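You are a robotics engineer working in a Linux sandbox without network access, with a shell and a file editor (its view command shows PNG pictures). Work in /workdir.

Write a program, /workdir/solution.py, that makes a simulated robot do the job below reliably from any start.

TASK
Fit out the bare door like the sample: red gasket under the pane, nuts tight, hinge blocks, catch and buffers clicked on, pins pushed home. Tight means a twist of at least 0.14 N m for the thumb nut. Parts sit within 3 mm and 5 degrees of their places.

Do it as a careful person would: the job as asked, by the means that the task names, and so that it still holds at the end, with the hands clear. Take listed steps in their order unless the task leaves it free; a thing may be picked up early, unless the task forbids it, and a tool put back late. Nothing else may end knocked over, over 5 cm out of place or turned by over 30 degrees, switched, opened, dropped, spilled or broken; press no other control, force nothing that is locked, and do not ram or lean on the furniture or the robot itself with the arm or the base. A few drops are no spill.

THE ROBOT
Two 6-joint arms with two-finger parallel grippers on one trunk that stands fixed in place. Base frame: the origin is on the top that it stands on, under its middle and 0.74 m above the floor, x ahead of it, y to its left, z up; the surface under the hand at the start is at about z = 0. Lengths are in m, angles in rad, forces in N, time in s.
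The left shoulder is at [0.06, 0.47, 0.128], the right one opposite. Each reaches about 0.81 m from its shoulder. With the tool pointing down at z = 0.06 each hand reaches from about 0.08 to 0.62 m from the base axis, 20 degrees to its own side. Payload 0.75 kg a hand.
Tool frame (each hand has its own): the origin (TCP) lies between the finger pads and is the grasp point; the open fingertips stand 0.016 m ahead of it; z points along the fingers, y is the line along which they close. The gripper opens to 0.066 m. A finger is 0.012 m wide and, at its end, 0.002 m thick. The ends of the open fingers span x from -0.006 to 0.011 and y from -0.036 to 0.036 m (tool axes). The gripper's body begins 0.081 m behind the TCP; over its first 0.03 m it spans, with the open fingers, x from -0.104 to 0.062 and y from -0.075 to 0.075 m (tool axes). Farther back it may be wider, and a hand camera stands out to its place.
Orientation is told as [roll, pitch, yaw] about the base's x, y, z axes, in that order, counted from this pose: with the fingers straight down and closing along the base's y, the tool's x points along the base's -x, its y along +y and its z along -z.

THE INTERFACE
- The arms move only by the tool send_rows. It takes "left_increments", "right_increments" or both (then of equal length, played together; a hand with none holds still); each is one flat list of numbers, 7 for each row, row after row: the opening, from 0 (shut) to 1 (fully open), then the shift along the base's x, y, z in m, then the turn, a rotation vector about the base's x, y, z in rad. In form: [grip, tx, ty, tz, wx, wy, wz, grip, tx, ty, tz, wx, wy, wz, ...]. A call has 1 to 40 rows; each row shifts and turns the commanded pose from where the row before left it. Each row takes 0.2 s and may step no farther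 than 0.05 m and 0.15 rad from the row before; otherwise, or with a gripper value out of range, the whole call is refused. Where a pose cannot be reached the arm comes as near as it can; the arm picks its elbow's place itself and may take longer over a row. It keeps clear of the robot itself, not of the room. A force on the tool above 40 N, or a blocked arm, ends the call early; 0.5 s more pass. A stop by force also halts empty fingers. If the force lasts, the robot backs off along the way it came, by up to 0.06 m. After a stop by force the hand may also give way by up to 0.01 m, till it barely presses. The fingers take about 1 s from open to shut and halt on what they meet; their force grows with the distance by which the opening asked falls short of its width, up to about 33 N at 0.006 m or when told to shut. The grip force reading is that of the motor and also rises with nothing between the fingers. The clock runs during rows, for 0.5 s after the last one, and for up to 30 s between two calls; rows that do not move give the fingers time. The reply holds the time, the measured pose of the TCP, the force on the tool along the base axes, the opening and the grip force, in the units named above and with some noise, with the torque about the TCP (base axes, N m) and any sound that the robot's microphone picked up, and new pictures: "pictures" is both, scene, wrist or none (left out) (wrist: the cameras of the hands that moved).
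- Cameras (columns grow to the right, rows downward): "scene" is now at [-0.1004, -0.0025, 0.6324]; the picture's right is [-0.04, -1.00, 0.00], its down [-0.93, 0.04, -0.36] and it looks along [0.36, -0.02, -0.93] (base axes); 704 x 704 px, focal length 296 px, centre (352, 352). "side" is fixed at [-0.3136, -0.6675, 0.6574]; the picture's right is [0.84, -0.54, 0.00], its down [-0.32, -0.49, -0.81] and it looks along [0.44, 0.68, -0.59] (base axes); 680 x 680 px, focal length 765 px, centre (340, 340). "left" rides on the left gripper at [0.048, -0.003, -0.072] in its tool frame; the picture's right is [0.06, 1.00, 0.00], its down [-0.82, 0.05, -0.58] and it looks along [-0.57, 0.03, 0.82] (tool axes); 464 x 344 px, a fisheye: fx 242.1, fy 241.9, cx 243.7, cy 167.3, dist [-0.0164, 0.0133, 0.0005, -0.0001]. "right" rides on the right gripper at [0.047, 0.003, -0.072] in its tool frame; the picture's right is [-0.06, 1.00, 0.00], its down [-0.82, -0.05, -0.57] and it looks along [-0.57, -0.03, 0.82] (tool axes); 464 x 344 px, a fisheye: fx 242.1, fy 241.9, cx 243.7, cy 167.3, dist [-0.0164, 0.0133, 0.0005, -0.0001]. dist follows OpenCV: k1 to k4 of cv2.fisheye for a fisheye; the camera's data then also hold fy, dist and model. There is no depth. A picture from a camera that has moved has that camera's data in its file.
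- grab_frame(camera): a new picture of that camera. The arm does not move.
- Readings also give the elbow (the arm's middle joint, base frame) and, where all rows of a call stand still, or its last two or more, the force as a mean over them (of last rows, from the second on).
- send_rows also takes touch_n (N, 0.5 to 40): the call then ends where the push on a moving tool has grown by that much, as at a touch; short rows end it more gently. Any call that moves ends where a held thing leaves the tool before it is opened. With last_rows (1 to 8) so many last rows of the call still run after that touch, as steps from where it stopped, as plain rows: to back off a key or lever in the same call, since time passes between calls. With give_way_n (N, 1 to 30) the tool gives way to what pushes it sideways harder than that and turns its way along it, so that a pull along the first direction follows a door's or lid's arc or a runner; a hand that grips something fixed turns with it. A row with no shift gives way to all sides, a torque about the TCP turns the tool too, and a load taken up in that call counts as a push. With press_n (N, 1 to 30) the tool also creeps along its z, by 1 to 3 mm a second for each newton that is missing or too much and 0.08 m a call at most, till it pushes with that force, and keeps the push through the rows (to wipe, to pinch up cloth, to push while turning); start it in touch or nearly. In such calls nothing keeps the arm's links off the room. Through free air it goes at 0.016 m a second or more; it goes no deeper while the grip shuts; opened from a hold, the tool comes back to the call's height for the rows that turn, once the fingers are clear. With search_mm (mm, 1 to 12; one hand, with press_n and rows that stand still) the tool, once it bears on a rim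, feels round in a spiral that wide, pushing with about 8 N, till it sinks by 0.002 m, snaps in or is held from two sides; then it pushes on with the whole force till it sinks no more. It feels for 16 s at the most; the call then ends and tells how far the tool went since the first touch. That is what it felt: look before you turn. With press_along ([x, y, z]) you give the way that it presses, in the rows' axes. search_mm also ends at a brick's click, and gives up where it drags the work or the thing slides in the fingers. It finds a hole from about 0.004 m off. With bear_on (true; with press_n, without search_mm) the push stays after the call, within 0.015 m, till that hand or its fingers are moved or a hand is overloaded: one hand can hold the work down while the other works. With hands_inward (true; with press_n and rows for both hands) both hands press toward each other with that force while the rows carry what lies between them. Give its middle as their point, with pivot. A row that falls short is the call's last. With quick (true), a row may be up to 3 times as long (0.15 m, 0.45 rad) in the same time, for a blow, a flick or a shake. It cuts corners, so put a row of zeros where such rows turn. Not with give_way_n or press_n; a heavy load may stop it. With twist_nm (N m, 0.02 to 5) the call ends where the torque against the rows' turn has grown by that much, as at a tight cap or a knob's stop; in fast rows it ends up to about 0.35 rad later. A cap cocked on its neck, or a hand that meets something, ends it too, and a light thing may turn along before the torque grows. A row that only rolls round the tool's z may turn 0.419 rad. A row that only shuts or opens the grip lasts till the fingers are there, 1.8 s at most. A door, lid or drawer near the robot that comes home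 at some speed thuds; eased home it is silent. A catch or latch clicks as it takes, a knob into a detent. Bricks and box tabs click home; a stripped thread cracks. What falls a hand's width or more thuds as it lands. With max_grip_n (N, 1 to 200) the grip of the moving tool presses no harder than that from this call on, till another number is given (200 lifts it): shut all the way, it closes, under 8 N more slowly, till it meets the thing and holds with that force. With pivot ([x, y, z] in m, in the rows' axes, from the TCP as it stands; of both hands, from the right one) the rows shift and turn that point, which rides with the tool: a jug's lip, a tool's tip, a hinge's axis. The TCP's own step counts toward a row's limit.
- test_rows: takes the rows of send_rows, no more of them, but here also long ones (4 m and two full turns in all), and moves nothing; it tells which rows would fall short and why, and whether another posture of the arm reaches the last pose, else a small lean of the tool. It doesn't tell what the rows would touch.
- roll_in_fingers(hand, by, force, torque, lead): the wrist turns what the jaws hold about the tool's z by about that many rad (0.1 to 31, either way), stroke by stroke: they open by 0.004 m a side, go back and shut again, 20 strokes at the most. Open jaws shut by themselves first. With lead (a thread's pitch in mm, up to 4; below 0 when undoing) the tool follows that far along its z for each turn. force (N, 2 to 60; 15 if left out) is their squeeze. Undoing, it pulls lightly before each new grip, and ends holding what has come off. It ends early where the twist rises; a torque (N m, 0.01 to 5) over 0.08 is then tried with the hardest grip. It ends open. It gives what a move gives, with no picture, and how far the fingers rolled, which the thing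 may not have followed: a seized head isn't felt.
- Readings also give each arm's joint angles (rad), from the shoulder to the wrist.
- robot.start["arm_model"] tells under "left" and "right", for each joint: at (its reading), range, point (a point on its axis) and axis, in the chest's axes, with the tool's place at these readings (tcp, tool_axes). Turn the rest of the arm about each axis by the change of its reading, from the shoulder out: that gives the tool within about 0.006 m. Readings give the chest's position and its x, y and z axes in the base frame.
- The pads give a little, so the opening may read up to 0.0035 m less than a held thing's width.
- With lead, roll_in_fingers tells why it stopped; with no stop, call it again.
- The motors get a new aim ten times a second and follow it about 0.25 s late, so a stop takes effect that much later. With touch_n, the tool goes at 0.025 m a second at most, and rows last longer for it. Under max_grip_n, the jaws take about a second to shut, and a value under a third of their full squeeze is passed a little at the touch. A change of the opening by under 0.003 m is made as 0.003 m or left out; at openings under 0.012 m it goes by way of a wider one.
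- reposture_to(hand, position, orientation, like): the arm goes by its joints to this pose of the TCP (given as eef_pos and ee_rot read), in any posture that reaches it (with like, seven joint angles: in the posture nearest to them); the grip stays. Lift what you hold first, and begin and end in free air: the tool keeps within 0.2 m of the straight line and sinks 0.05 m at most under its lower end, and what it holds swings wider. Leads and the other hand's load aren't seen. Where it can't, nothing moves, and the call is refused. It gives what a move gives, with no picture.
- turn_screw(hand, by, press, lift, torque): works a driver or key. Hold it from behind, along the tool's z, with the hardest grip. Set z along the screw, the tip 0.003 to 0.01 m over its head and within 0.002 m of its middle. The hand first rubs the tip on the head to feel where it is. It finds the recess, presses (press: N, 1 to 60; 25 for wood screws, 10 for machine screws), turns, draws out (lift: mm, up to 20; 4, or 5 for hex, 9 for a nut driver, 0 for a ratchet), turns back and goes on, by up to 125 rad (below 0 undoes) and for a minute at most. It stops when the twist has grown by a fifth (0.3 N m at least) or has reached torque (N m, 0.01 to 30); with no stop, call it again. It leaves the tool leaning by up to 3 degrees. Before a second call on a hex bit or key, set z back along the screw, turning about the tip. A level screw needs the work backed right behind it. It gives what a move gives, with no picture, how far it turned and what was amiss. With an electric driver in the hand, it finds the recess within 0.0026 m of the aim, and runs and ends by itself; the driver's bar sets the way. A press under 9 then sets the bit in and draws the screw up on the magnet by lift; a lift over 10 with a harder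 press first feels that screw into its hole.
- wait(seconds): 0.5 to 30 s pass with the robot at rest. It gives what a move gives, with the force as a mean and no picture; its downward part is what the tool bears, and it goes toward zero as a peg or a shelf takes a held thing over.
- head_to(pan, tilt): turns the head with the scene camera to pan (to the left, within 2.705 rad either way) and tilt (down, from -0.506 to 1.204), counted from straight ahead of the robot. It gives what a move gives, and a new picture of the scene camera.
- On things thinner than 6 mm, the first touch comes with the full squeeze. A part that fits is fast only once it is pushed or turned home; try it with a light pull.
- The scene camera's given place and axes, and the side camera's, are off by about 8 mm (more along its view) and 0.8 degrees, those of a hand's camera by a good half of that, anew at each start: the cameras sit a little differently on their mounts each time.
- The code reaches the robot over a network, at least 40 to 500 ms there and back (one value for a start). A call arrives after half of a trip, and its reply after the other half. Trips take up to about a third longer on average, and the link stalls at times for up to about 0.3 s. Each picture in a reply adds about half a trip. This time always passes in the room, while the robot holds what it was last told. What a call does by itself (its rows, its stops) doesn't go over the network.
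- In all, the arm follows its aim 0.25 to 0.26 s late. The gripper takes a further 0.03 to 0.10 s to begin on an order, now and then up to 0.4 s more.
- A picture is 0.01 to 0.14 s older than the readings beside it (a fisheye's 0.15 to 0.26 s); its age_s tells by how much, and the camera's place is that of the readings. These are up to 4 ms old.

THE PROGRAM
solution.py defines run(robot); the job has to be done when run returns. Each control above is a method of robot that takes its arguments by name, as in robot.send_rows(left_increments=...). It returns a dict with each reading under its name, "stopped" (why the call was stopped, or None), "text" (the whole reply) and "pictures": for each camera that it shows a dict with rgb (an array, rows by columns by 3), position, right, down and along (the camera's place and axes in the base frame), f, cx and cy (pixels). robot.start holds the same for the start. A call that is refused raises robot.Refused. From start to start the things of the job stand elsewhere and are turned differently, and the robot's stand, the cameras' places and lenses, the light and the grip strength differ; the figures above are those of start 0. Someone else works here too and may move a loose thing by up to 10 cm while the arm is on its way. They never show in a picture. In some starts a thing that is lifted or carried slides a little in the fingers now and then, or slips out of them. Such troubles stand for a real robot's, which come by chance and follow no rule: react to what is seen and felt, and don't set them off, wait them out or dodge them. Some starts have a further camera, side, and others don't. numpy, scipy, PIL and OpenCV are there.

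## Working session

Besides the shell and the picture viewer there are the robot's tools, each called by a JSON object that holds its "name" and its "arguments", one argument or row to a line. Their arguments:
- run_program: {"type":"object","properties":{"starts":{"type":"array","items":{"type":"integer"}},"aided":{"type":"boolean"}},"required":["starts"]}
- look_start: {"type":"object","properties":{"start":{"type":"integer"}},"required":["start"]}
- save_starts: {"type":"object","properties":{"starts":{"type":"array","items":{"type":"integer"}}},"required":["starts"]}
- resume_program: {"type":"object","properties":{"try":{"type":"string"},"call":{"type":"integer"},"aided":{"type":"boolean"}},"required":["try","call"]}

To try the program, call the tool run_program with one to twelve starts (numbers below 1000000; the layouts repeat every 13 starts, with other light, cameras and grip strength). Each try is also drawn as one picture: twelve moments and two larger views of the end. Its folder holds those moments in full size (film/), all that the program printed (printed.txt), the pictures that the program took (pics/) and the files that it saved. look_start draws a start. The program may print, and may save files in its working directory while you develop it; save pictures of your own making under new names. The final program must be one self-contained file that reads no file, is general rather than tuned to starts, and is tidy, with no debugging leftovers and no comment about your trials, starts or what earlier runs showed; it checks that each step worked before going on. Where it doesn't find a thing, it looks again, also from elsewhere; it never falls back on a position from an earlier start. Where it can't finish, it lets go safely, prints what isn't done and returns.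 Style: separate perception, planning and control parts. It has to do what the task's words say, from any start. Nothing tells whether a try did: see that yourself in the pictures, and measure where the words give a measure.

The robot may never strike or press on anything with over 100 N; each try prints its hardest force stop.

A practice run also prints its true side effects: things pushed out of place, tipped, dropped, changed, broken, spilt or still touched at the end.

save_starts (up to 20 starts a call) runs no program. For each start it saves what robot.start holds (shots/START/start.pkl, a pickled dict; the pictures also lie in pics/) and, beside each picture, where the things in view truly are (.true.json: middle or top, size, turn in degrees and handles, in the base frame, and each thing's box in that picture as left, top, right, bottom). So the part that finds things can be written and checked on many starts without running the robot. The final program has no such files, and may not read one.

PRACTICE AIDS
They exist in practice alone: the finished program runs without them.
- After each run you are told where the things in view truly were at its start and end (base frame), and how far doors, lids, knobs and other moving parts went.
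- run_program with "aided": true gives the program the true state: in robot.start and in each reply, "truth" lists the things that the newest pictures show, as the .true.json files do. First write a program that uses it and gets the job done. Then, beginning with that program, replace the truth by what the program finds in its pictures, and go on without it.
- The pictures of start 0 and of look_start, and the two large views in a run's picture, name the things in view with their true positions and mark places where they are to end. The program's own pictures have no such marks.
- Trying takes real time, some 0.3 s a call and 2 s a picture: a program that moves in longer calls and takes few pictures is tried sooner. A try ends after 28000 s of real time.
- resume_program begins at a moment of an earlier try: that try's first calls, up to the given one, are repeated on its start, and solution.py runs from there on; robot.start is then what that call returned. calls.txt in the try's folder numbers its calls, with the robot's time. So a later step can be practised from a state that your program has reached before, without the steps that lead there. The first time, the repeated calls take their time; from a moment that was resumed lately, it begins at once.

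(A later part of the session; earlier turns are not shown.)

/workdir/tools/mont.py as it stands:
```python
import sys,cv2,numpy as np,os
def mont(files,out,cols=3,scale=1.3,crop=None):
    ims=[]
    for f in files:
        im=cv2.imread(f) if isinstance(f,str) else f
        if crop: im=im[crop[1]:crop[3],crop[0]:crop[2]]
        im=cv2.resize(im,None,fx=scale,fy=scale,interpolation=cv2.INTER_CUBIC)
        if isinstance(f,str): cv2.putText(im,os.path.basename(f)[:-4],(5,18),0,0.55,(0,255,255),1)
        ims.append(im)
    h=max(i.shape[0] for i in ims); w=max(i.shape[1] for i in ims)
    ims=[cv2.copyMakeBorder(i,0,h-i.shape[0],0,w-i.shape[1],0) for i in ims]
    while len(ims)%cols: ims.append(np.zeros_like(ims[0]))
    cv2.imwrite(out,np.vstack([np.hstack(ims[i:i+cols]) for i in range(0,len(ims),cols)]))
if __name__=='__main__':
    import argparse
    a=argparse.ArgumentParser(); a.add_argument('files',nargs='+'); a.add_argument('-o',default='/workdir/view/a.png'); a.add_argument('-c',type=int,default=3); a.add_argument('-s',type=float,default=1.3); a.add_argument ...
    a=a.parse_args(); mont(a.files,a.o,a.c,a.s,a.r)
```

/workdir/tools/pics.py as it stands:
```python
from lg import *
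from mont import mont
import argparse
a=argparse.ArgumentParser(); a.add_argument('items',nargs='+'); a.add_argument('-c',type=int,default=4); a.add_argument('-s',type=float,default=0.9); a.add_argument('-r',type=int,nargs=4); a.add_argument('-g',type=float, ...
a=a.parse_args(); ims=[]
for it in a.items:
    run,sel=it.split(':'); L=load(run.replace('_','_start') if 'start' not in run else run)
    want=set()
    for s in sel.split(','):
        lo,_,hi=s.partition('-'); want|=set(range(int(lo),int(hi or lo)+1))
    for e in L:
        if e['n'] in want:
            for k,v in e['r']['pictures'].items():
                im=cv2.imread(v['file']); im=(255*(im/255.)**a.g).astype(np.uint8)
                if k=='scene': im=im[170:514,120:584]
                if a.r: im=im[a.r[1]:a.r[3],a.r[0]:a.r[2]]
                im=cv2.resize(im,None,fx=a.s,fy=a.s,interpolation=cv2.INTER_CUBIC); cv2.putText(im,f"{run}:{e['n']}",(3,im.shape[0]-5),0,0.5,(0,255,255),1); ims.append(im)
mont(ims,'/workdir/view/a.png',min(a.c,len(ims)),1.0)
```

{"name": "run_program", "arguments": {
  "starts": [39,40,41,42,43,44,45,46,47,48],
  "aided": true
}}

```text
start 39: the program ran to its end; ended at 379 s after 230 calls; force stops 0; side effects: none; picture: runs/020_start39/film.png
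truly, at the start (base frame, m): bare housing door middle [0.207, -0.029, 0.016], turned -96.0 degrees; window gasket middle [0.308, 0.232, 0.018], turned -62.0 degrees; laser window pane middle [0.382, 0.272, 0.019], turned -62.0 degrees; glazing bar middle [0.019, 0.29, 0.004], turned -99.0 degrees; glazing bar middle [0.138, 0.234, 0.004], turned -97.0 degrees; hinge pin middle [0.297, -0.264, 0.02], turned 106.0 degrees; hinge pin middle [0.339, -0.267, 0.02], turned 94.0 degrees; thumb nut middle [-0.011, -0.111, 0.007], turned -58.0 degrees; thumb nut middle [0.054, -0.254, 0.007], turned -83.0 degrees; thumb nut middle [0.057, -0.203, 0.007], turned -127.0 degrees; thumb nut middle [-0.004, -0.26, 0.007], turned -123.0 degrees; hinge block middle [0.061, -0.106, 0.016], turned -89.0 degrees; hinge block middle [0.161, -0.287, 0.016], turned -116.0 degrees; magnetic catch middle [0.141, -0.368, 0.009], turned -59.0 degrees; rubber buffer middle [0.126, -0.227, 0.009], turned -89.0 degrees; rubber buffer middle [0.102, -0.271, 0.009], turned -64.0 degrees
truly, at the end (base frame, m): bare housing door middle [0.207, -0.029, 0.016], turned -96.0 degrees; window gasket middle [0.207, -0.029, 0.004], turned -96.0 degrees; laser window pane middle [0.207, -0.029, 0.009], turned -96.0 degrees; glazing bar middle [0.176, -0.026, 0.016], turned -96.0 degrees; glazing bar middle [0.237, -0.033, 0.016], turned -97.0 degrees; hinge pin middle [0.297, -0.264, 0.02], turned 106.0 degrees; hinge pin middle [0.339, -0.267, 0.02], turned 94.0 degrees; thumb nut middle [-0.011, -0.111, 0.007], turned -58.0 degrees; thumb nut middle [0.054, -0.254, 0.007], turned -83.0 degrees; thumb nut middle [0.057, -0.203, 0.007], turned -127.0 degrees; thumb nut middle [-0.004, -0.26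, 0.007], turned -123.0 degrees; hinge block middle [0.061, -0.106, 0.016], turned -89.0 degrees; hinge block middle [0.161, -0.287, 0.016], turned -116.0 degrees; magnetic catch middle [0.141, -0.368, 0.009], turned -59.0 degrees; rubber buffer middle [0.126, -0.227, 0.009], turned -89.0 degrees; rubber buffer middle [0.102, -0.271, 0.009], turned -64.0 degrees
The gasket at (0, 0) mm on the door: test drop.
The gasket at (0, 0) mm on the door: the gasket has left the hand.
The pane at (0, 0) mm on the door: test drop.
The pane at (0, 0) mm on the door: the pane has left the hand.
The glazing bar at (0, 31) mm on the door: test drop.
The glazing bar at (0, 31) mm on the door: the glazing bar has left the hand.
The glazing bar at (0, -31) mm on the door: test drop.
The glazing bar at (0, -31) mm on the door: the glazing bar has left the hand.
The glazing bar at (0, -31) mm on the door: it does not lie in its place.

start 40: the program ran to its end; ended at 284 s after 195 calls; force stops 0; side effects: none; picture: runs/020_start40/film.png
truly, at the start (base frame, m): bare housing door middle [0.194, 0.075, 0.016], turned -111.0 degrees; window gasket middle [0.233, 0.345, 0.018], turned -91.0 degrees; laser window pane middle [0.317, 0.343, 0.019], turned -91.0 degrees; glazing bar middle [0.01, 0.279, 0.004], turned -107.0 degrees; glazing bar middle [0.124, 0.332, 0.004], turned -63.0 degrees; hinge pin middle [0.248, -0.2, 0.02], turned 70.0 degrees; hinge pin middle [0.28, -0.226, 0.02], turned 58.0 degrees; thumb nut middle [0.047, -0.167, 0.007], turned -96.0 degrees; thumb nut middle [0.049, -0.08, 0.007], turned -113.0 degrees; thumb nut middle [0.041, -0.209, 0.007], turned -115.0 degrees; thumb nut middle [0.028, -0.311, 0.007], turned -110.0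 degrees; hinge block middle [0.236, -0.096, 0.016], turned -83.0 degrees; hinge block middle [0.153, -0.207, 0.016], turned -87.0 degrees; magnetic catch middle [0.149, -0.34, 0.009], turned -97.0 degrees; rubber buffer middle [0.105, -0.095, 0.009], turned -55.0 degrees; rubber buffer middle [0.091, -0.222, 0.009], turned -83.0 degrees
truly, at the end (base frame, m): bare housing door middle [0.194, 0.075, 0.016], turned -111.0 degrees; window gasket middle [0.194, 0.075, 0.004], turned -111.0 degrees; laser window pane middle [0.194, 0.075, 0.009], turned -111.0 degrees; glazing bar middle [0.223, 0.064, 0.016], turned -111.0 degrees; glazing bar middle [0.165, 0.086, 0.016], turned -111.0 degrees; hinge pin middle [0.248, -0.2, 0.02], turned 70.0 degrees; hinge pin middle [0.28, -0.226, 0.02], turned 58.0 degrees; thumb nut middle [0.047, -0.167, 0.007], turned -96.0 degrees; thumb nut middle [0.049, -0.08, 0.007], turned -113.0 degrees; thumb nut middle [0.041, -0.209, 0.007], turned -115.0 degrees; thumb nut middle [0.028, -0.311, 0.007], turned -110.0 degrees; hinge block middle [0.236, -0.096, 0.016], turned -83.0 degrees; hinge block middle [0.153, -0.207, 0.016], turned -87.0 degrees; magnetic catch middle [0.149, -0.34, 0.009], turned -97.0 degrees; rubber buffer middle [0.105, -0.095, 0.009], turned -55.0 degrees; rubber buffer middle [0.091, -0.222, 0.009], turned -83.0 degrees
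The gasket at (0, 0) mm on the door: test drop.
The gasket at (0, 0) mm on the door: the gasket has left the hand.
The pane at (0, 0) mm on the door: test drop.
The pane at (0, 0) mm on the door: the pane has left the hand.
The pane at (0, 0) mm on the door: the left hand was stopped: stopped in row 5 (left hand): the held thing left the tool; the commanded pose is now the measured one.
The pane at (0, 0) mm on the door: the pane has left the hand.
The glazing bar at (0, 31) mm on the door: test drop.
The glazing bar at (0, 31) mm on the door: the glazing bar has left the hand.
The glazing bar at (0, -31) mm on the door: test drop.
The glazing bar at (0, -31) mm on the door: the glazing bar has left the hand.

start 41: the program ran to its end; ended at 375 s after 255 calls; force stops 0; side effects: none; picture: runs/020_start41/film.png
truly, at the start (base frame, m): bare housing door middle [0.177, 0.019, 0.016], turned -71.0 degrees; window gasket middle [0.174, 0.273, 0.018], turned -97.0 degrees; laser window pane middle [0.257, 0.262, 0.019], turned -97.0 degrees; glazing bar middle [0.005, 0.163, 0.004], turned -100.0 degrees; glazing bar middle [0.092, 0.256, 0.004], turned -95.0 degrees; hinge pin middle [0.291, -0.256, 0.02], turned 118.0 degrees; hinge pin middle [0.332, -0.25, 0.02], turned 106.0 degrees; thumb nut middle [0.03, -0.164, 0.007], turned -88.0 degrees; thumb nut middle [0.003, -0.247, 0.007], turned -105.0 degrees; thumb nut middle [0.06, -0.219, 0.007], turned -75.0 degrees; thumb nut middle [-0.013, -0.293, 0.007], turned -64.0 degrees; hinge block middle [0.202, -0.168, 0.016], turned -113.0 degrees; hinge block middle [0.216, -0.302, 0.016], turned -86.0 degrees; magnetic catch middle [0.169, -0.273, 0.009], turned -75.0 degrees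; rubber buffer middle [0.018, -0.079, 0.009], turned -99.0 degrees; rubber buffer middle [0.122, -0.178, 0.009], turned -109.0 degrees
truly, at the end (base frame, m): bare housing door middle [0.172, 0.014, 0.016], turned -73.0 degrees; window gasket middle [0.172, 0.014, 0.004], turned -73.0 degrees; laser window pane middle [0.172, 0.014, 0.009], turned -73.0 degrees; glazing bar middle [0.202, 0.023, 0.016], turned -73.0 degrees; glazing bar middle [0.131, 0.005, 0.012], turned 107.0 degrees; hinge pin middle [0.291, -0.256, 0.02], turned 118.0 degrees; hinge pin middle [0.332, -0.25, 0.02], turned 106.0 degrees; thumb nut middle [0.03, -0.164, 0.007], turned -88.0 degrees; thumb nut middle [0.003, -0.247, 0.007], turned -105.0 degrees; thumb nut middle [0.06, -0.219, 0.007], turned -75.0 degrees; thumb nut middle [-0.013, -0.293, 0.007], turned -64.0 degrees; hinge block middle [0.202, -0.168, 0.016], turned -113.0 degrees; hinge block middle [0.216, -0.302, 0.016], turned -86.0 degrees; magnetic catch middle [0.169, -0.273, 0.009], turned -75.0 degrees; rubber buffer middle [0.018, -0.079, 0.009], turned -99.0 degrees; rubber buffer middle [0.122, -0.178, 0.009], turned -109.0 degrees
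The gasket at (0, 0) mm on the door: test drop.
The gasket at (0, 0) mm on the door: the gasket has left the hand.
The pane at (0, 0) mm on the door: test drop.
The pane at (0, 0) mm on the door: the pane has left the hand.
The glazing bar at (0, 31) mm on the door: test drop.
The glazing bar at (0, 31) mm on the door: the glazing bar has left the hand.
The glazing bar at (0, -31) mm on the door: test drop.
The glazing bar at (0, -31) mm on the door: the glazing bar has left the hand.
The glazing bar at (0, -31) mm on the door: the fingers are held up above the glazing bar.
The glazing bar at (0, -31) mm on the door: the glazing bar has left the hand.
The glazing bar at (0, -31) mm on the door: the fingers are held up above the glazing bar.
The glazing bar at (0, -31) mm on the door: the fingers are held up above the glazing bar.
The glazing bar at (0, -31) mm on the door: the fingers are held up above the glazing bar.
The glazing bar at (0, -31) mm on the door: it does not lie in its place.

start 42: the program ran to its end; ended at 335 s after 211 calls; force stops 1, the hardest at 40 N; side effects: none; picture: runs/020_start42/film.png
truly, at the start (base frame, m): bare housing door middle [0.185, 0.094, 0.016], turned -100.0 degrees; window gasket middle [0.264, 0.327, 0.018], turned -85.0 degrees; laser window pane middle [0.347, 0.334, 0.019], turned -85.0 degrees; glazing bar middle [0.012, 0.209, 0.004], turned -78.0 degrees; glazing bar middle [0.094, 0.311, 0.004], turned -113.0 degrees; hinge pin middle [0.355, -0.178, 0.02], turned 89.0 degrees; hinge pin middle [0.394, -0.192, 0.02], turned 77.0 degrees; thumb nut middle [-0.01, -0.096, 0.007], turned -108.0 degrees; thumb nut middle [0.047, -0.098, 0.007], turned -75.0 degrees; thumb nut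 middle [0.028, -0.145, 0.007], turned -57.0 degrees; thumb nut middle [0.059, -0.224, 0.007], turned -106.0 degrees; hinge block middle [0.261, -0.12, 0.016], turned -86.0 degrees; hinge block middle [0.102, -0.114, 0.016], turned -78.0 degrees; magnetic catch middle [0.153, -0.221, 0.009], turned -93.0 degrees; rubber buffer middle [0.139, -0.09, 0.009], turned -57.0 degrees; rubber buffer middle [0.082, -0.181, 0.009], turned -92.0 degrees
truly, at the end (base frame, m): bare housing door middle [0.185, 0.094, 0.016], turned -100.0 degrees; window gasket middle [0.185, 0.094, 0.004], turned -100.0 degrees; laser window pane middle [0.184, 0.094, 0.009], turned -100.0 degrees; glazing bar middle [0.154, 0.099, 0.016], turned -100.0 degrees; glazing bar middle [0.215, 0.088, 0.016], turned -100.0 degrees; hinge pin middle [0.355, -0.178, 0.02], turned 89.0 degrees; hinge pin middle [0.394, -0.192, 0.02], turned 77.0 degrees; thumb nut middle [-0.01, -0.096, 0.007], turned -108.0 degrees; thumb nut middle [0.047, -0.098, 0.007], turned -75.0 degrees; thumb nut middle [0.028, -0.145, 0.007], turned -57.0 degrees; thumb nut middle [0.059, -0.224, 0.007], turned -106.0 degrees; hinge block middle [0.261, -0.12, 0.016], turned -86.0 degrees; hinge block middle [0.102, -0.114, 0.016], turned -78.0 degrees; magnetic catch middle [0.153, -0.221, 0.009], turned -93.0 degrees; rubber buffer middle [0.139, -0.09, 0.009], turned -57.0 degrees; rubber buffer middle [0.082, -0.181, 0.009], turned -92.0 degrees
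The gasket at (0, 0) mm on the door: test drop.
The gasket at (0, 0) mm on the door: the gasket has left the hand.
The pane at (0, 0) mm on the door: test drop.
The pane at (0, 0) mm on the door: the pane has left the hand.
The pane at (0, 0) mm on the door: the pane is not where it was seen.
The glazing bar at (0, 31) mm on the door: test drop.
The glazing bar at (0, 31) mm on the door: the glazing bar has left the hand.
The glazing bar at (0, -31) mm on the door: test drop.
The glazing bar at (0, -31) mm on the door: the glazing bar has left the hand.

start 43: the program ran to its end; ended at 354 s after 203 calls; force stops 0; side effects: none; picture: runs/020_start43/film.png
truly, at the start (base frame, m): bare housing door middle [0.151, 0.055, 0.016], turned -98.0 degrees; window gasket middle [0.231, 0.344, 0.018], turned -115.0 degrees; laser window pane middle [0.307, 0.308, 0.019], turned -115.0 degrees; glazing bar middle [0.014, 0.3, 0.004], turned -120.0 degrees; glazing bar middle [0.092, 0.283, 0.004], turned -99.0 degrees; hinge pin middle [0.335, -0.18, 0.02], turned 64.0 degrees; hinge pin middle [0.364, -0.209, 0.02], turned 52.0 degrees; thumb nut middle [0.007, -0.105, 0.007], turned -89.0 degrees; thumb nut middle [0.053, -0.116, 0.007], turned -79.0 degrees; thumb nut middle [-0.002, -0.158, 0.007], turned -116.0 degrees; thumb nut middle [-0.007, -0.321, 0.007], turned -84.0 degrees; hinge block middle [0.293, -0.094, 0.016], turned -91.0 degrees; hinge block middle [0.191, -0.191, 0.016], turned -103.0 degrees; magnetic catch middle [0.149, -0.247, 0.009], turned -112.0 degrees; rubber buffer middle [0.033, -0.067, 0.009], turned -82.0 degrees; rubber buffer middle [0.076, -0.221, 0.009], turned -125.0 degrees
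truly, at the end (base frame, m): bare housing door middle [0.151, 0.055, 0.016], turned -98.0 degrees; window gasket middle [0.151, 0.055, 0.004], turned -98.0 degrees; laser window pane middle [0.151, 0.055, 0.009], turned -98.0 degrees; glazing bar middle [0.181, 0.05, 0.016], turned -98.0 degrees; glazing bar middle [0.12, 0.059, 0.016], turned -98.0 degrees; hinge pin middle [0.335, -0.18, 0.02], turned 64.0 degrees; hinge pin middle [0.364, -0.209, 0.02], turned 52.0 degrees; thumb nut middle [0.007, -0.105, 0.007], turned -89.0 degrees; thumb nut middle [0.053, -0.116, 0.007], turned -79.0 degrees; thumb nut middle [-0.002, -0.158, 0.007], turned -116.0 degrees; thumb nut middle [-0.007, -0.321, 0.007], turned -84.0 degrees; hinge block middle [0.293, -0.094, 0.016], turned -91.0 degrees; hinge block middle [0.191, -0.191, 0.016], turned -103.0 degrees; magnetic catch middle [0.149, -0.247, 0.009], turned -112.0 degrees; rubber buffer middle [0.033, -0.067, 0.009], turned -82.0 degrees; rubber buffer middle [0.076, -0.221, 0.009], turned -125.0 degrees
The gasket at (0, 0) mm on the door: test drop.
The gasket at (0, 0) mm on the door: the gasket has left the hand.
The pane at (0, 0) mm on the door: test drop.
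The pane at (0, 0) mm on the door: the pane has left the hand.
The glazing bar at (0, 31) mm on the door: test drop.
The glazing bar at (0, 31) mm on the door: the glazing bar has left the hand.
The glazing bar at (0, -31) mm on the door: test drop.
The glazing bar at (0, -31) mm on the door: the glazing bar has left the hand.

start 44: the program ran to its end; ended at 405 s after 247 calls; force stops 1, the hardest at 40 N; side effects: none; picture: runs/020_start44/film.png
truly, at the start (base frame, m): bare housing door middle [0.158, -0.026, 0.016], turned -102.0 degrees; window gasket middle [0.163, 0.233, 0.018], turned -89.0 degrees; laser window pane middle [0.247, 0.234, 0.019], turned -89.0 degrees; glazing bar middle [-0.01, 0.268, 0.004], turned -103.0 degrees; glazing bar middle [0.066, 0.194, 0.004], turned -116.0 degrees; hinge pin middle [0.239, -0.252, 0.02], turned 99.0 degrees; hinge pin middle [0.279, -0.259, 0.02], turned 87.0 degrees; thumb nut middle [0.027, -0.113, 0.007], turned -99.0 degrees; thumb nut middle [0.01, -0.215, 0.007], turned -74.0 degrees; thumb nut middle [0.046, -0.283, 0.007], turned -98.0 degrees; thumb nut middle [0.044, -0.34, 0.007], turned -54.0 degrees; hinge block middle [0.137, -0.194, 0.016], turned -62.0 degrees; hinge block middle [0.185, -0.303, 0.016], turned -100.0 degrees; magnetic catch middle [0.149, -0.367, 0.009], turned -80.0 degrees; rubber buffer middle [0.052, -0.194, 0.009], turned -73.0 degrees; rubber buffer middle [0.039, -0.149, 0.009], turned -84.0 degrees
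truly, at the end (base frame, m): bare housing door middle [0.158, -0.026, 0.016], turned -102.0 degrees; window gasket middle [0.159, -0.026, 0.004], turned -102.0 degrees; laser window pane middle [0.158, -0.026, 0.009], turned -102.0 degrees; glazing bar middle [0.129, -0.019, 0.016], turned -102.0 degrees; glazing bar middle [0.188, -0.033, 0.016], turned -102.0 degrees; hinge pin middle [0.239, -0.252, 0.02], turned 99.0 degrees; hinge pin middle [0.279, -0.259, 0.02], turned 87.0 degrees; thumb nut middle [0.027, -0.113, 0.007], turned -99.0 degrees; thumb nut middle [0.01, -0.215, 0.007], turned -74.0 degrees; thumb nut middle [0.046, -0.283, 0.007], turned -98.0 degrees; thumb nut middle [0.044, -0.34, 0.007], turned -54.0 degrees; hinge block middle [0.137, -0.194, 0.016], turned -62.0 degrees; hinge block middle [0.185, -0.303, 0.016], turned -100.0 degrees; magnetic catch middle [0.149, -0.367, 0.009], turned -80.0 degrees; rubber buffer middle [0.052, -0.194, 0.009], turned -73.0 degrees; rubber buffer middle [0.039, -0.149, 0.009], turned -84.0 degrees
The gasket at (0, 0) mm on the door: test drop.
The gasket at (0, 0) mm on the door: the gasket has left the hand.
The pane at (0, 0) mm on the door: test drop.
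The pane at (0, 0) mm on the door: the pane has left the hand.
The pane at (0, 0) mm on the door: the pane is not where it was seen.
The pane at (0, 0) mm on the door: the pane is not where it was seen.
The glazing bar at (0, 31) mm on the door: test drop.
The glazing bar at (0, 31) mm on the door: the glazing bar has left the hand.
The glazing bar at (0, -31) mm on the door: test drop.
The glazing bar at (0, -31) mm on the door: the glazing bar has left the hand.

start 45: the program ran to its end; ended at 308 s after 213 calls; force stops 0; side effects: none; picture: runs/020_start45/film.png
truly, at the start (base frame, m): bare housing door middle [0.199, 0.06, 0.016], turned -112.0 degrees; window gasket middle [0.289, 0.321, 0.018], turned -97.0 degrees; laser window pane middle [0.373, 0.311, 0.019], turned -97.0 degrees; glazing bar middle [0.007, 0.197, 0.004], turned -94.0 degrees; glazing bar middle [0.154, 0.271, 0.004], turned -101.0 degrees; hinge pin middle [0.349, -0.175, 0.02], turned 87.0 degrees; hinge pin middle [0.387, -0.191, 0.02], turned 75.0 degrees; thumb nut middle [-0.018, -0.175, 0.007], turned -96.0 degrees; thumb nut middle [0.052, -0.199, 0.007], turned -105.0 degrees; thumb nut middle [0.042, -0.257, 0.007], turned -116.0 degrees; thumb nut middle [-0.003, -0.351, 0.007], turned -76.0 degrees; hinge block middle [0.27, -0.173, 0.016], turned -120.0 degrees; hinge block middle [0.149, -0.12, 0.016], turned -125.0 degrees; magnetic catch middle [0.144, -0.255, 0.009], turned -77.0 degrees; rubber buffer middle [0.161, -0.181, 0.009], turned -102.0 degrees; rubber buffer middle [0.207, -0.184, 0.009], turned -120.0 degrees
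truly, at the end (base frame, m): bare housing door middle [0.199, 0.06, 0.016], turned -112.0 degrees; window gasket middle [0.199, 0.06, 0.004], turned -112.0 degrees; laser window pane middle [0.199, 0.059, 0.009], turned -112.0 degrees; glazing bar middle [0.171, 0.072, 0.016], turned -112.0 degrees; glazing bar middle [0.228, 0.047, 0.016], turned -111.0 degrees; hinge pin middle [0.349, -0.175, 0.02], turned 87.0 degrees; hinge pin middle [0.387, -0.191, 0.02], turned 75.0 degrees; thumb nut middle [-0.018, -0.175, 0.007], turned -96.0 degrees; thumb nut middle [0.052, -0.199, 0.007], turned -105.0 degrees; thumb nut middle [0.042, -0.257, 0.007], turned -116.0 degrees; thumb nut middle [-0.003, -0.351, 0.007], turned -76.0 degrees; hinge block middle [0.27, -0.173, 0.016], turned -120.0 degrees; hinge block middle [0.149, -0.12, 0.016], turned -125.0 degrees; magnetic catch middle [0.144, -0.255, 0.009], turned -77.0 degrees; rubber buffer middle [0.161, -0.181, 0.009], turned -102.0 degrees; rubber buffer middle [0.207, -0.184, 0.009], turned -120.0 degrees
The gasket at (0, 0) mm on the door: test drop.
The gasket at (0, 0) mm on the door: the gasket has left the hand.
The pane at (0, 0) mm on the door: test drop.
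The pane at (0, 0) mm on the door: the pane has left the hand.
The glazing bar at (0, 31) mm on the door: test drop.
The glazing bar at (0, 31) mm on the door: the glazing bar has left the hand.
The glazing bar at (0, 31) mm on the door: the fingers are held up above the glazing bar.
The glazing bar at (0, -31) mm on the door: test drop.
The glazing bar at (0, -31) mm on the door: the glazing bar has left the hand.

start 46: the program ran to its end; ended at 277 s after 192 calls; force stops 0; side effects: none; picture: runs/020_start46/film.png
truly, at the start (base frame, m): bare housing door middle [0.217, 0.053, 0.016], turned -79.0 degrees; window gasket middle [0.211, 0.304, 0.018], turned -79.0 degrees; laser window pane middle [0.293, 0.32, 0.019], turned -79.0 degrees; glazing bar middle [0.005, 0.224, 0.004], turned -88.0 degrees; glazing bar middle [0.046, 0.191, 0.004], turned -92.0 degrees; hinge pin middle [0.284, -0.216, 0.02], turned 107.0 degrees; hinge pin middle [0.325, -0.218, 0.02], turned 95.0 degrees; thumb nut middle [0.02, -0.096, 0.007], turned -90.0 degrees; thumb nut middle [0.061, -0.215, 0.007], turned -86.0 degrees; thumb nut middle [-0.017, -0.194, 0.007], turned -90.0 degrees; thumb nut middle [0.057, -0.268, 0.007], turned -93.0 degrees; hinge block middle [0.171, -0.15, 0.016], turned -99.0 degrees; hinge block middle [0.134, -0.157, 0.016], turned -99.0 degrees; magnetic catch middle [0.203, -0.335, 0.009], turned -111.0 degrees; rubber buffer middle [0.058, -0.15, 0.009], turned -94.0 degrees; rubber buffer middle [0.139, -0.246, 0.009], turned -118.0 degrees
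truly, at the end (base frame, m): bare housing door middle [0.217, 0.053, 0.016], turned -79.0 degrees; window gasket middle [0.216, 0.053, 0.004], turned -79.0 degrees; laser window pane middle [0.217, 0.052, 0.009], turned -79.0 degrees; glazing bar middle [0.186, 0.047, 0.016], turned -79.0 degrees; glazing bar middle [0.247, 0.063, 0.036], turned -78.0 degrees; hinge pin middle [0.284, -0.216, 0.02], turned 107.0 degrees; hinge pin middle [0.325, -0.218, 0.02], turned 95.0 degrees; thumb nut middle [0.02, -0.096, 0.007], turned -90.0 degrees; thumb nut middle [0.061, -0.215, 0.007], turned -86.0 degrees; thumb nut middle [-0.017, -0.194, 0.007], turned -90.0 degrees; thumb nut middle [0.057, -0.268, 0.007], turned -93.0 degrees; hinge block middle [0.171, -0.15, 0.016], turned -99.0 degrees; hinge block middle [0.134, -0.157, 0.016], turned -99.0 degrees; magnetic catch middle [0.203, -0.335, 0.009], turned -111.0 degrees; rubber buffer middle [0.058, -0.15, 0.009], turned -94.0 degrees; rubber buffer middle [0.139, -0.246, 0.009], turned -118.0 degrees
The gasket at (0, 0) mm on the door: the left hand was stopped: stopped in row 5 (left hand): the held thing left the tool; the commanded pose is now the measured one.
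The gasket at (0, 0) mm on the door: the gasket has left the hand.
The gasket at (0, 0) mm on the door: test drop.
The gasket at (0, 0) mm on the door: the gasket has left the hand.
The pane at (0, 0) mm on the door: test drop.
The pane at (0, 0) mm on the door: the pane has left the hand.
The glazing bar at (0, 31) mm on the door: test drop.
The glazing bar at (0, 31) mm on the door: the glazing bar has left the hand.
The glazing bar at (0, -31) mm on the door: test drop.
The glazing bar at (0, -31) mm on the door: the glazing bar has left the hand.

start 47: the program ran to its end; ended at 285 s after 189 calls; force stops 0; side effects: none; picture: runs/020_start47/film.png
truly, at the start (base frame, m): bare housing door middle [0.201, 0.033, 0.016], turned -122.0 degrees; window gasket middle [0.194, 0.303, 0.018], turned -108.0 degrees; laser window pane middle [0.273, 0.277, 0.019], turned -108.0 degrees; glazing bar middle [0.01, 0.211, 0.004], turned -107.0 degrees; glazing bar middle [0.077, 0.305, 0.004], turned -102.0 degrees; hinge pin middle [0.258, -0.259, 0.02], turned 86.0 degrees; hinge pin middle [0.296, -0.276, 0.02], turned 74.0 degrees; thumb nut middle [0.022, -0.103, 0.007], turned -103.0 degrees; thumb nut middle [0.119, -0.151, 0.007], turned -70.0 degrees; thumb nut middle [0.033, -0.255, 0.007], turned -81.0 degrees; thumb nut middle [0.016, -0.294, 0.007], turned -91.0 degrees; hinge block middle [0.153, -0.22, 0.016], turned -57.0 degrees; hinge block middle [0.171, -0.275, 0.016], turned -67.0 degrees; magnetic catch middle [0.183, -0.348, 0.009], turned -64.0 degrees; rubber buffer middle [0.192, -0.171, 0.009], turned -74.0 degrees; rubber buffer middle [-0.017, -0.18, 0.009], turned -113.0 degrees
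truly, at the end (base frame, m): bare housing door middle [0.201, 0.034, 0.016], turned -122.0 degrees; window gasket middle [0.201, 0.034, 0.004], turned -122.0 degrees; laser window pane middle [0.2, 0.034, 0.009], turned -122.0 degrees; glazing bar middle [0.227, 0.017, 0.016], turned -122.0 degrees; glazing bar middle [0.175, 0.049, 0.016], turned -122.0 degrees; hinge pin middle [0.258, -0.259, 0.02], turned 86.0 degrees; hinge pin middle [0.296, -0.276, 0.02], turned 74.0 degrees; thumb nut middle [0.022, -0.103, 0.007], turned -103.0 degrees; thumb nut middle [0.119, -0.151, 0.007], turned -70.0 degrees; thumb nut middle [0.033, -0.255, 0.007], turned -81.0 degrees; thumb nut middle [0.016, -0.294, 0.007], turned -91.0 degrees; hinge block middle [0.153, -0.22, 0.016], turned -57.0 degrees; hinge block middle [0.171, -0.275, 0.016], turned -67.0 degrees; magnetic catch middle [0.183, -0.348, 0.009], turned -64.0 degrees; rubber buffer middle [0.192, -0.171, 0.009], turned -74.0 degrees; rubber buffer middle [-0.017, -0.18, 0.009], turned -113.0 degrees
The gasket at (0, 0) mm on the door: test drop.
The gasket at (0, 0) mm on the door: the gasket has left the hand.
The pane at (0, 0) mm on the door: test drop.
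The pane at (0, 0) mm on the door: the pane has left the hand.
The glazing bar at (0, 31) mm on the door: test drop.
The glazing bar at (0, 31) mm on the door: the glazing bar has left the hand.
The glazing bar at (0, -31) mm on the door: test drop.
The glazing bar at (0, -31) mm on the door: the glazing bar has left the hand.
The glazing bar at (0, -31) mm on the door: the glazing bar has left the hand.

start 48: the program ran to its end; ended at 404 s after 236 calls; force stops 0; side effects: none; picture: runs/020_start48/film.png
truly, at the start (base frame, m): bare housing door middle [0.194, 0.028, 0.016], turned -82.0 degrees; window gasket middle [0.218, 0.357, 0.018], turned -97.0 degrees; laser window pane middle [0.302, 0.347, 0.019], turned -97.0 degrees; glazing bar middle [-0.017, 0.337, 0.004], turned -96.0 degrees; glazing bar middle [0.068, 0.259, 0.004], turned -60.0 degrees; hinge pin middle [0.277, -0.197, 0.02], turned 89.0 degrees; hinge pin middle [0.315, -0.211, 0.02], turned 77.0 degrees; thumb nut middle [0.043, -0.085, 0.007], turned -72.0 degrees; thumb nut middle [0.029, -0.158, 0.007], turned -73.0 degrees; thumb nut middle [0.008, -0.213, 0.007], turned -117.0 degrees; thumb nut middle [0.032, -0.255, 0.007], turned -84.0 degrees; hinge block middle [0.147, -0.147, 0.016], turned -105.0 degrees; hinge block middle [0.173, -0.195, 0.016], turned -98.0 degrees; magnetic catch middle [0.263, -0.339, 0.009], turned -59.0 degrees; rubber buffer middle [-0.005, -0.091, 0.009], turned -122.0 degrees; rubber buffer middle [0.091, -0.156, 0.009], turned -101.0 degrees
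truly, at the end (base frame, m): bare housing door middle [0.185, 0.029, 0.016], turned -86.0 degrees; window gasket middle [0.193, 0.006, 0.027], turned -80.0 degrees; laser window pane middle [0.195, 0.027, 0.028], turned -80.0 degrees; glazing bar middle [-0.017, 0.337, 0.004], turned -96.0 degrees; glazing bar middle [0.068, 0.259, 0.004], turned -60.0 degrees; hinge pin middle [0.277, -0.197, 0.02], turned 89.0 degrees; hinge pin middle [0.315, -0.211, 0.02], turned 77.0 degrees; thumb nut middle [0.043, -0.085, 0.007], turned -72.0 degrees; thumb nut middle [0.029, -0.158, 0.007], turned -73.0 degrees; thumb nut middle [0.008, -0.213, 0.007], turned -117.0 degrees; thumb nut middle [0.032, -0.255, 0.007], turned -84.0 degrees; hinge block middle [0.147, -0.147, 0.016], turned -105.0 degrees; hinge block middle [0.173, -0.195, 0.016], turned -98.0 degrees; magnetic catch middle [0.263, -0.339, 0.009], turned -59.0 degrees; rubber buffer middle [-0.005, -0.091, 0.009], turned -122.0 degrees; rubber buffer middle [0.091, -0.156, 0.009], turned -101.0 degrees
The gasket at (0, 0) mm on the door: test drop.
The gasket at (0, 0) mm on the door: the gasket has left the hand.
The pane at (0, 0) mm on the door: test drop.
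The pane at (0, 0) mm on the door: the pane has left the hand.
The pane at (0, 0) mm on the door: it does not lie in its place.
The pane at (0, 0) mm on the door: the pane is not where it was seen.
The pane at (0, 0) mm on the door: no loose pane is to be found.
The pane at (0, 0) mm on the door: no loose pane is to be found.
The pane at (0, 0) mm on the door: no loose pane is to be found.
The pane at (0, 0) mm on the door: no loose pane is to be found.
```

```bash
cd /workdir; f(){ grep -v "door ok\|dip \| tilt sur" runs/020_start$1/notes.txt | cut -c1-165; }; echo == 46; f 46 | tail -22; echo == 41; f 41 | tac | sed '/TEST DROP/q' | tac | head -70
```

```text
== 46
[160 235s]   grasp turn 180 lean 0.0 at 0 0 crowd 0.00 1
[161 237s]   locate glazing bar mat sur 4 share 1.00 148/148 28/28 148/148 28/28 [-0.4 -0.4  0.0  0.0  0.0 -1.6]
[164 241s]   gripped w 18.6 miss [-1.1  0.7  0.8  2.1  0.3 -7.9] F [-1.8  0.2  4.0]
[165 242s]   held | sur 1 share 0.76 [-0.4  0.1  0.0  2.1 10.0 -0.7] | sur 0 share 0.75 [-1.4  0.0 -0.8  2.0  5.9 -0.6] w 18.6
[168 244s] TEST DROP glazing bar at [  39.0  180.8   83.4]
[170 246s] TROUBLE test drop
[171 248s]   held | NONE  | sur 30 share 0.44 [ -1.7  -0.7 -16.6   3.1  69.1  -1.1] w 0.0
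[171 248s] TROUBLE the glazing bar has left the hand
[171 248s] TAKE left glazing bar [  38.9  183.4    0.0]
[173 249s]   locate glazing bar mat sur 0 share 1.00 148/148 28/28 148/148 28/28 [ -0.0   0.8   0.0   0.0   0.0 -10.7]
[174 249s]   grasp turn 180 lean 0.0 at 0 0 crowd 0.00 1
[175 252s]   locate glazing bar mat sur 1 share 0.96 141/148 18/20 148/148 23/28 [-0.4 -0.2  0.0  0.0  0.0 -1.8]
[178 256s]   gripped w 18.6 miss [-0.0 -0.4  0.4 -5.1  6.5 -1.1] F [ 1.0 -0.2  5.2]
[179 257s]   held | sur 1 share 0.58 [-0.6  0.1  0.2  1.8  1.9  1.2] | sur 0 share 0.57 [-1.8  0.0 -0.8  1.8 -2.9  1.4] w 18.6
[180 257s] PLACE left glazing bar at (0, -31) mm on the door
[182 261s]   held | sur 1 share 0.95 [-0.1  0.0  0.1 -1.0 -0.4 -0.3] | sur 0 share 0.91 [-1.8 -0.0 -1.1 -0.9 -7.8 -0.0] w 18.6
[183 263s]   held | sur 0 share 0.94 [-0.0 -0.0  0.0 -0.0 -2.0  0.5] | sur 0 share 0.89 [-1.4 -0.0 -1.1 -0.1 -8.8  0.7] w 18.6
[186 267s]   enter [ 0.0  0.0] at [ 0.0 -0.4 11.9] tilt [-5.0  0.6 -1.5] F [-0.6 -1.8  1.5]
[187 268s]   lower [ 0.4  0.2  5.2] F [ 0.2 -1.4  2.1]
[188 269s]   lower [ 0.2  0.5 -0.8] F [ 0.1  0.1  3.4]
[190 272s]   SEATED sur 2 share 1.00 148/148 28/28 148/148 28/28 [ -0.1  -0.4  -2.4   7.0 -20.2  -1.0]
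[192 277s] END
== 41
[160 238s] TEST DROP glazing bar at [ 151.2    0.5   76.2]
[162 241s] TROUBLE test drop
[163 242s]   held | NONE  | sur 21 share 0.43 [ -5.2   0.3  14.3  -1.2 301.7  -3.1] w 0.0
[163 242s] TROUBLE the glazing bar has left the hand
[163 242s] TAKE left glazing bar [ 152.2    2.3    0.0]
[165 244s]   locate glazing bar steel sur 1 share 0.94 147/148 28/28 165/170 12/28 [-0.6  1.2 -0.0  0.0  0.0  1.3]
[166 244s]   grasp turn 180 lean 0.0 at 0 0 crowd 0.30 1
[167 246s]   locate glazing bar steel sur 0 share 0.67 64/148 25/28 141/148 6/28 [-0.3 -0.5 -0.0  0.0  0.0 -4.8]
[172 252s] TROUBLE the fingers are held up above the glazing bar
[174 259s] TAKE right glazing bar [138.8  -2.1   2.0]
[176 265s]   locate glazing bar steel sur 2 share 0.78 81/126 123/128 16/28 [ 1.2 -5.7 -0.0  0.0  0.0 -6.0]
[177 265s]   grasp turn 0 lean 0.0 at 0 0 crowd 0.35 1
[178 268s]   locate glazing bar steel sur 1 share 0.64 54/140 137/141 6/28 [-0.1 -0.8 -0.0  0.0  0.0  4.3]
[185 280s]   gripped w 11.2 miss [  4.5   0.8   2.2  10.3 -15.2 -14.1] F [-0.5 -0.9  9.4]
[186 282s]   held | NONE  | sur 9 share 0.44 [-0.3  2.2 -3.8 -0.7 12.7  4.8] w 11.7
[186 282s] TROUBLE the glazing bar has left the hand
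[188 285s] TAKE right glazing bar [134.7  -5.8   0.0]
[190 286s]   locate glazing bar steel sur 1 share 0.80 113/148 27/39 4/11 145/148 11/28 [ 0.6 -1.9  0.0  0.0  0.0  3.2]
[191 286s]   grasp turn 0 lean 0.0 at -14 0 crowd 0.24 1
[192 289s]   locate glazing bar steel PROPPED sur 1 share 0.77 11/11 66/148 35/39 147/148 28/28 [ 0.6 -0.2 -0.0 -0.0  0.0 -1.7]
[197 297s] TROUBLE the fingers are held up above the glazing bar
[199 299s] TAKE right glazing bar [131.3  -7.4   6.0]
[203 301s]   locate glazing bar steel PROPPED sur 0 share 0.88 127/127 107/128 15/28 [-0.0 -0.0 -0.0 -0.0  0.0 -0.0]
[205 301s]   grasp turn 0 lean 0.0 at 14 0 crowd 0.25 1
[206 304s]   locate glazing bar steel PROPPED sur 0 share 0.97 138/138 86/91 26/28 [-0.2  0.2  0.0 -0.0  0.0 -0.4]
[210 309s] TROUBLE the fingers are held up above the glazing bar
[212 311s] TAKE right glazing bar [129.7  -7.3   6.2]
[215 318s]   locate glazing bar steel PROPPED sur 0 share 0.95 148/148 28/28 130/148 28/28 [-0.0 -0.0 -0.0  0.0 -0.0 -0.1]
[217 318s]   grasp turn 180 lean 0.0 at -14 0 crowd 0.16 1
[218 320s]   locate glazing bar steel PROPPED sur 0 share 0.97 133/133 68/75 28/28 [-0.0 -0.0 -0.0 -0.0  0.0  0.0]
[223 326s] TROUBLE the fingers are held up above the glazing bar
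[225 328s] TAKE right glazing bar [129.0 -10.3   5.9]
[229 336s]   locate glazing bar steel sur 5 share 0.88 39/39 130/148 0/11 12/28 148/148 [ 1.9 -1.0 -0.0  0.0  0.0  3.9]
[231 336s]   grasp turn 0 lean 0.0 at 0 0 crowd 0.16 1
[232 340s]   locate glazing bar steel sur 1 share 0.64 53/142 140/144 7/28 [ 1.9  2.2  0.0  0.0  0.0  2.2]
[240 349s]   gripped w 19.4 miss [  1.0   0.4   2.6   1.3 -26.3  -3.8] F [-0.2 -0.5  8.8]
[241 351s]   held | sur 2 share 0.80 [-0.3  0.0  0.7  0.5 24.2  0.5] | sur 1 share 0.80 [ 1.3 -0.0  2.9  0.5 12.3  0.1] w 19.4
[242 351s] PLACE right glazing bar at (0, -31) mm on the door
[244 352s]   door REJECTED sur 98 share 0.99 12/13 58/58 37/37 [ 0.0  0.0  0.0  0.0  0.0  0.0]
[244 352s]   held | sur 29 share 0.77 [ 0.0  0.0  0.4  0.6 25.5 -2.1] | sur 1 share 0.77 [ 2.0 -0.0  2.7  0.6 29.6 -1.4] w 19.1
[245 357s]   search door 0.51 [ -4.0  -6.0   0.0   0.0   0.0 -34.9]
[247 361s]   held | sur 20 share 0.78 [-0.0  0.1  0.3  0.5 20.4 -5.0] | sur 2 share 0.79 [-0.3  0.0  2.9  0.5 15.6 -5.0] w 19.1
[248 362s]   held | sur 23 share 0.84 [-0.0  0.1  0.4  0.4 22.2 -4.5] | sur 2 share 0.83 [-1.0  0.0  3.4  0.3 15.3 -4.7] w 19.1
[251 366s]   enter [ 0.0  0.0] at [-2.8 -2.6 15.4] tilt [ 7.6  2.1 -3.7] F [-1.0 -3.4  5.1]
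[252 367s]   lower [-2.8 -3.5 14.7] F [-1.3  3.5 12.6]
[254 370s]   SEATED sur 7 share 0.50 0/136 139/139 11/28 [-1.9 -4.5 -0.7 16.3 13.9  3.8]
[255 375s]   SEATED sur 8 share 0.50 0/148 10/28 7/11 159/159 11/28 [ -3.8  -3.9   0.6 -15.0  -4.1   4.9]
[255 375s] TROUBLE it does not lie in its place
[255 375s] Traceback (most recent call last):
  File "solution.py", line 2286, in run
    job.fit(SEATS[i])
    ~~~~~~~^^^^^^^^^^
  File "solution.py", line 2175, in fit
    raise Trouble(f"the {seat} could not be fitted")
<run_path>.Trouble: the glazing bar at (0, -31) mm on the door could not be fitted

[255 375s] END
```

```bash
cd /workdir && cat /tmp/t1.py | head -20; ./py /tmp/t1.py 020_46 180 193 "glazing bar"; ./py tools/pics.py 020_46:183,190,192,193 -s 1.1 -c 3
```

```text
import sys; sys.path.insert(0,'/workdir/tools')
from lg import *
run,a,b=sys.argv[1],int(sys.argv[2]),int(sys.argv[3]); pat=sys.argv[4]
L=load(run.replace('_','_start'))
for e in L:
    if a<=e['n']<=b:
        kw={k:(len(v)//7 if 'incr' in k else v) for k,v in e.get('kw',{}).items()}
        t=[(x['name'],np.round(np.array(x['centre'])*1e3).astype(int).tolist(),x['yaw'],x.get('tilt')) for x in (e['r'].get('truth') or []) if any(p in x['name'] for p in pat.split(','))]
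        print(e['n'],e['name'],kw,list(e['r']['pictures']),t, e['r'].get('stopped') or '')
180 test_rows {'left_increments': 11} [] [('glazing bar', [42, 183, 74], -85.0, 1), ('glazing bar', [247, 63, 36], -78.0, 0)] 
181 test_rows {'left_increments': 11} [] [('glazing bar', [42, 183, 74], -85.0, 1), ('glazing bar', [247, 63, 36], -78.0, 0)] 
182 send_rows {'left_increments': 16, 'pictures': 'wrist'} ['left'] [('glazing bar', [187, 48, 67], -78.0, 1), ('glazing bar', [247, 63, 36], -78.0, 0)] 
183 send_rows {'left_increments': 4, 'pictures': 'wrist'} ['left'] [('glazing bar', [187, 47, 43], -78.0, 0), ('glazing bar', [247, 63, 36], -78.0, 0)] 
184 send_rows {'left_increments': 2} [] [('glazing bar', [186, 47, 39], -79.0, 1), ('glazing bar', [247, 63, 36], -78.0, 0)] 
185 send_rows {'left_increments': 3} [] [('glazing bar', [187, 47, 35], -79.0, 0), ('glazing bar', [247, 63, 36], -78.0, 0)] 
186 send_rows {'left_increments': 3} [] [('glazing bar', [186, 47, 29], -79.0, 0), ('glazing bar', [247, 63, 36], -78.0, 0)] 
187 send_rows {'left_increments': 3} [] [('glazing bar', [186, 47, 22], -79.0, 0), ('glazing bar', [247, 63, 36], -78.0, 0)] 
188 send_rows {'left_increments': 3} [] [('glazing bar', [186, 47, 16], -79.0, 0), ('glazing bar', [247, 63, 36], -78.0, 0)] 
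189 send_rows {'left_increments': 1} [] [('glazing bar', [186, 47, 16], -79.0, 0), ('glazing bar', [247, 63, 36], -78.0, 0)] 
190 send_rows {'left_increments': 8, 'pictures': 'wrist'} ['left'] [('glazing bar', [186, 47, 16], -79.0, 0), ('glazing bar', [247, 63, 36], -78.0, 0)] 
191 send_rows {'left_increments': 21} [] [('glazing bar', [186, 47, 16], -79.0, 0), ('glazing bar', [247, 63, 36], -78.0, 0)] 
192 grab_frame {'camera': 'scene'} ['scene'] [('glazing bar', [186, 47, 16], -79.0, 0), ('glazing bar', [247, 63, 36], -78.0, 0)] 
```

View /workdir/view/a.png

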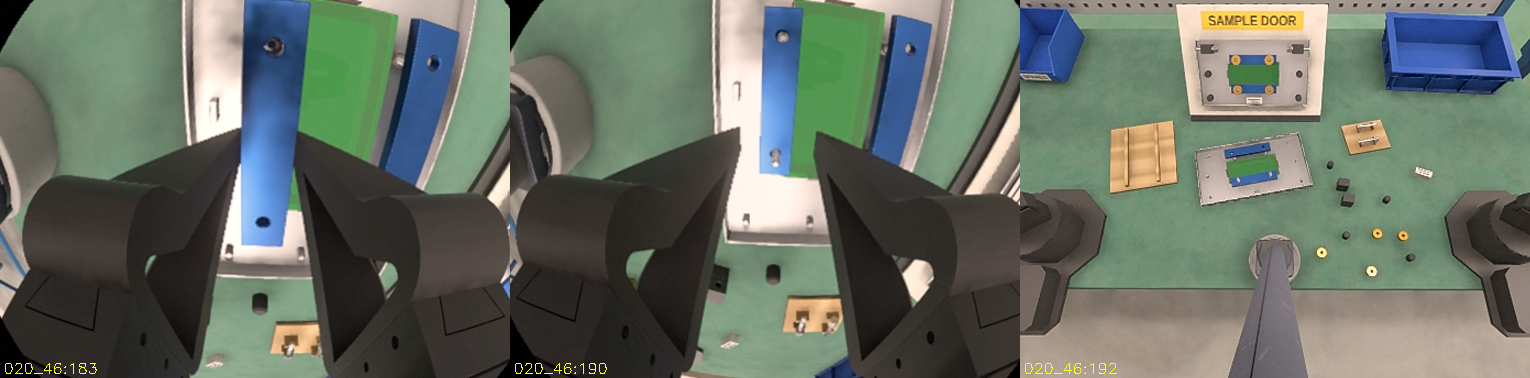

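```bash
cd /workdir && grep -v " tilt sur" runs/020_start46/notes.txt | cut -c1-175 | awk -F'[][ ]' '$2>=138 && $2<=157'; ./py /tmp/t1.py 020_46 142 157 "glazing bar" | cut -c1-170
```

```text
[138 208s]   grasp turn 180 lean 0.0 at 0 0 crowd 0.25 1
[139 210s]   locate glazing bar steel sur 4 share 0.92 148/148 0/28 148/148 28/28 [ 1.0 -4.3  0.0  0.0  0.0 -2.3]
[146 218s]   gripped w 19.0 miss [ 0.4  0.2 -3.6 -3.4 -5.2 -5.9] F [-2.4  8.0 13.0]
[147 220s]   held | sur 3 share 0.92 [-0.6 -0.0  1.6 -0.9 -9.5 -3.5] | sur 1 share 0.93 [ 2.0  0.1  4.0 -0.6  0.5 -3.8] w 18.6
[148 220s] PLACE left glazing bar at (0, 31) mm on the door
[150 222s]   door ok sur 1 share 0.99 34/34 41/42 55/55 [ 0.1  0.3  0.7  1.2  0.7 -0.7]
[150 222s]   held | sur 0 share 0.96 [ 0.0  0.0 -0.0  0.7  2.4 -0.0] | sur 1 share 0.98 [ 2.3  0.1  1.9  0.8 13.1 -0.4] w 18.6
[151 223s]   door ok sur 2 share 0.99 34/34 36/37 47/47 [-0.1 -0.0  0.4  0.6 -1.7 -1.0]
[151 223s]   held | sur 0 share 0.97 [ 0.1  0.0  0.0  1.3 -2.0 -0.1] | sur 1 share 1.00 [ 2.5  0.1  2.1  1.2  7.0 -0.4] w 18.6
[153 226s]     dip 5.8: 1.06 [-0.3  1.7 -0.8] F [-1.3  1.5  1.2]
[153 226s]   enter [ 0.0  0.0] at [ 1.7 -0.0 15.7] tilt [-8.5 -3.8 -1.5] F [-1.3  1.5  1.2]
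[154 227s]   lower [-1.2 -0.6 13.5] F [ 0.0 -1.0 11.6]
[155 228s]   lower [-2.0 -0.8 13.4] F [  0.1   1.9  16.6]
[157 231s]   door ok sur 0 share 1.01 40/40 58/57 55/55 [-0.1 -0.0  0.3  0.7  0.4 -0.3]
[157 231s]   SEATED sur 4 share 0.84 148/148 0/28 148/148 0/28 [  0.1   1.1   2.7   0.8  36.1   4.0]
[157 231s] TAKE left glazing bar [ -1.6 225.5   0.0]
142 send_rows {'left_increments': 3} [] [('glazing bar', [5, 224, 4], -88.0, 0), ('glazing bar', [247, 59, 16], -79.0, 0)] 
143 send_rows {'left_increments': 3} [] [('glazing bar', [5, 224, 4], -88.0, 0), ('glazing bar', [247, 59, 16], -79.0, 1)] 
144 send_rows {'left_increments': 2} [] [('glazing bar', [5, 224, 4], -88.0, 0), ('glazing bar', [247, 59, 16], -79.0, 1)] 
145 send_rows {'left_increments': 2} [] [('glazing bar', [5, 224, 4], -88.0, 0), ('glazing bar', [247, 59, 16], -79.0, 1)] 
146 send_rows {'left_increments': 1} [] [('glazing bar', [5, 224, 4], -88.0, 0), ('glazing bar', [246, 58, 16], -79.0, 0)] 
147 send_rows {'left_increments': 6, 'pictures': 'wrist'} ['left'] [('glazing bar', [5, 224, 4], -88.0, 0), ('glazing bar', [245, 60, 66], -79.0, 1)] 
148 test_rows {'left_increments': 7} [] [('glazing bar', [5, 224, 4], -88.0, 0), ('glazing bar', [245, 60, 66], -79.0, 1)] 
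149 test_rows {'left_increments': 7} [] [('glazing bar', [5, 224, 4], -88.0, 0), ('glazing bar', [245, 60, 66], -79.0, 1)] 
150 send_rows {'left_increments': 3, 'pictures': 'wrist'} ['left'] [('glazing bar', [5, 224, 4], -88.0, 0), ('glazing bar', [245, 65, 75], -79.0, 1)] 
151 send_rows {'left_increments': 4, 'pictures': 'wrist'} ['left'] [('glazing bar', [5, 224, 4], -88.0, 0), ('glazing bar', [246, 62, 50], -78.0, 1)] 
152 send_rows {'left_increments': 2} [] [('glazing bar', [5, 224, 4], -88.0, 0), ('glazing bar', [247, 65, 44], -78.0, 1)] 
153 send_rows {'left_increments': 3} [] [('glazing bar', [5, 224, 4], -88.0, 0), ('glazing bar', [246, 66, 38], -78.0, 0)] 
154 send_rows {'left_increments': 3} [] [('glazing bar', [5, 224, 4], -88.0, 0), ('glazing bar', [247, 63, 36], -78.0, 0)] 
155 send_rows {'left_increments': 3} [] [('glazing bar', [5, 224, 4], -88.0, 0), ('glazing bar', [247, 63, 36], -78.0, 0)] 
156 send_rows {'left_increments': 1} [] [('glazing bar', [5, 224, 4], -88.0, 0), ('glazing bar', [247, 63, 36], -78.0, 0)] 
157 send_rows {'left_increments': 7, 'pictures': 'wrist'} ['left'] [('glazing bar', [5, 224, 4], -88.0, 0), ('glazing bar', [247, 63, 36], -78.0, 0)] 
```

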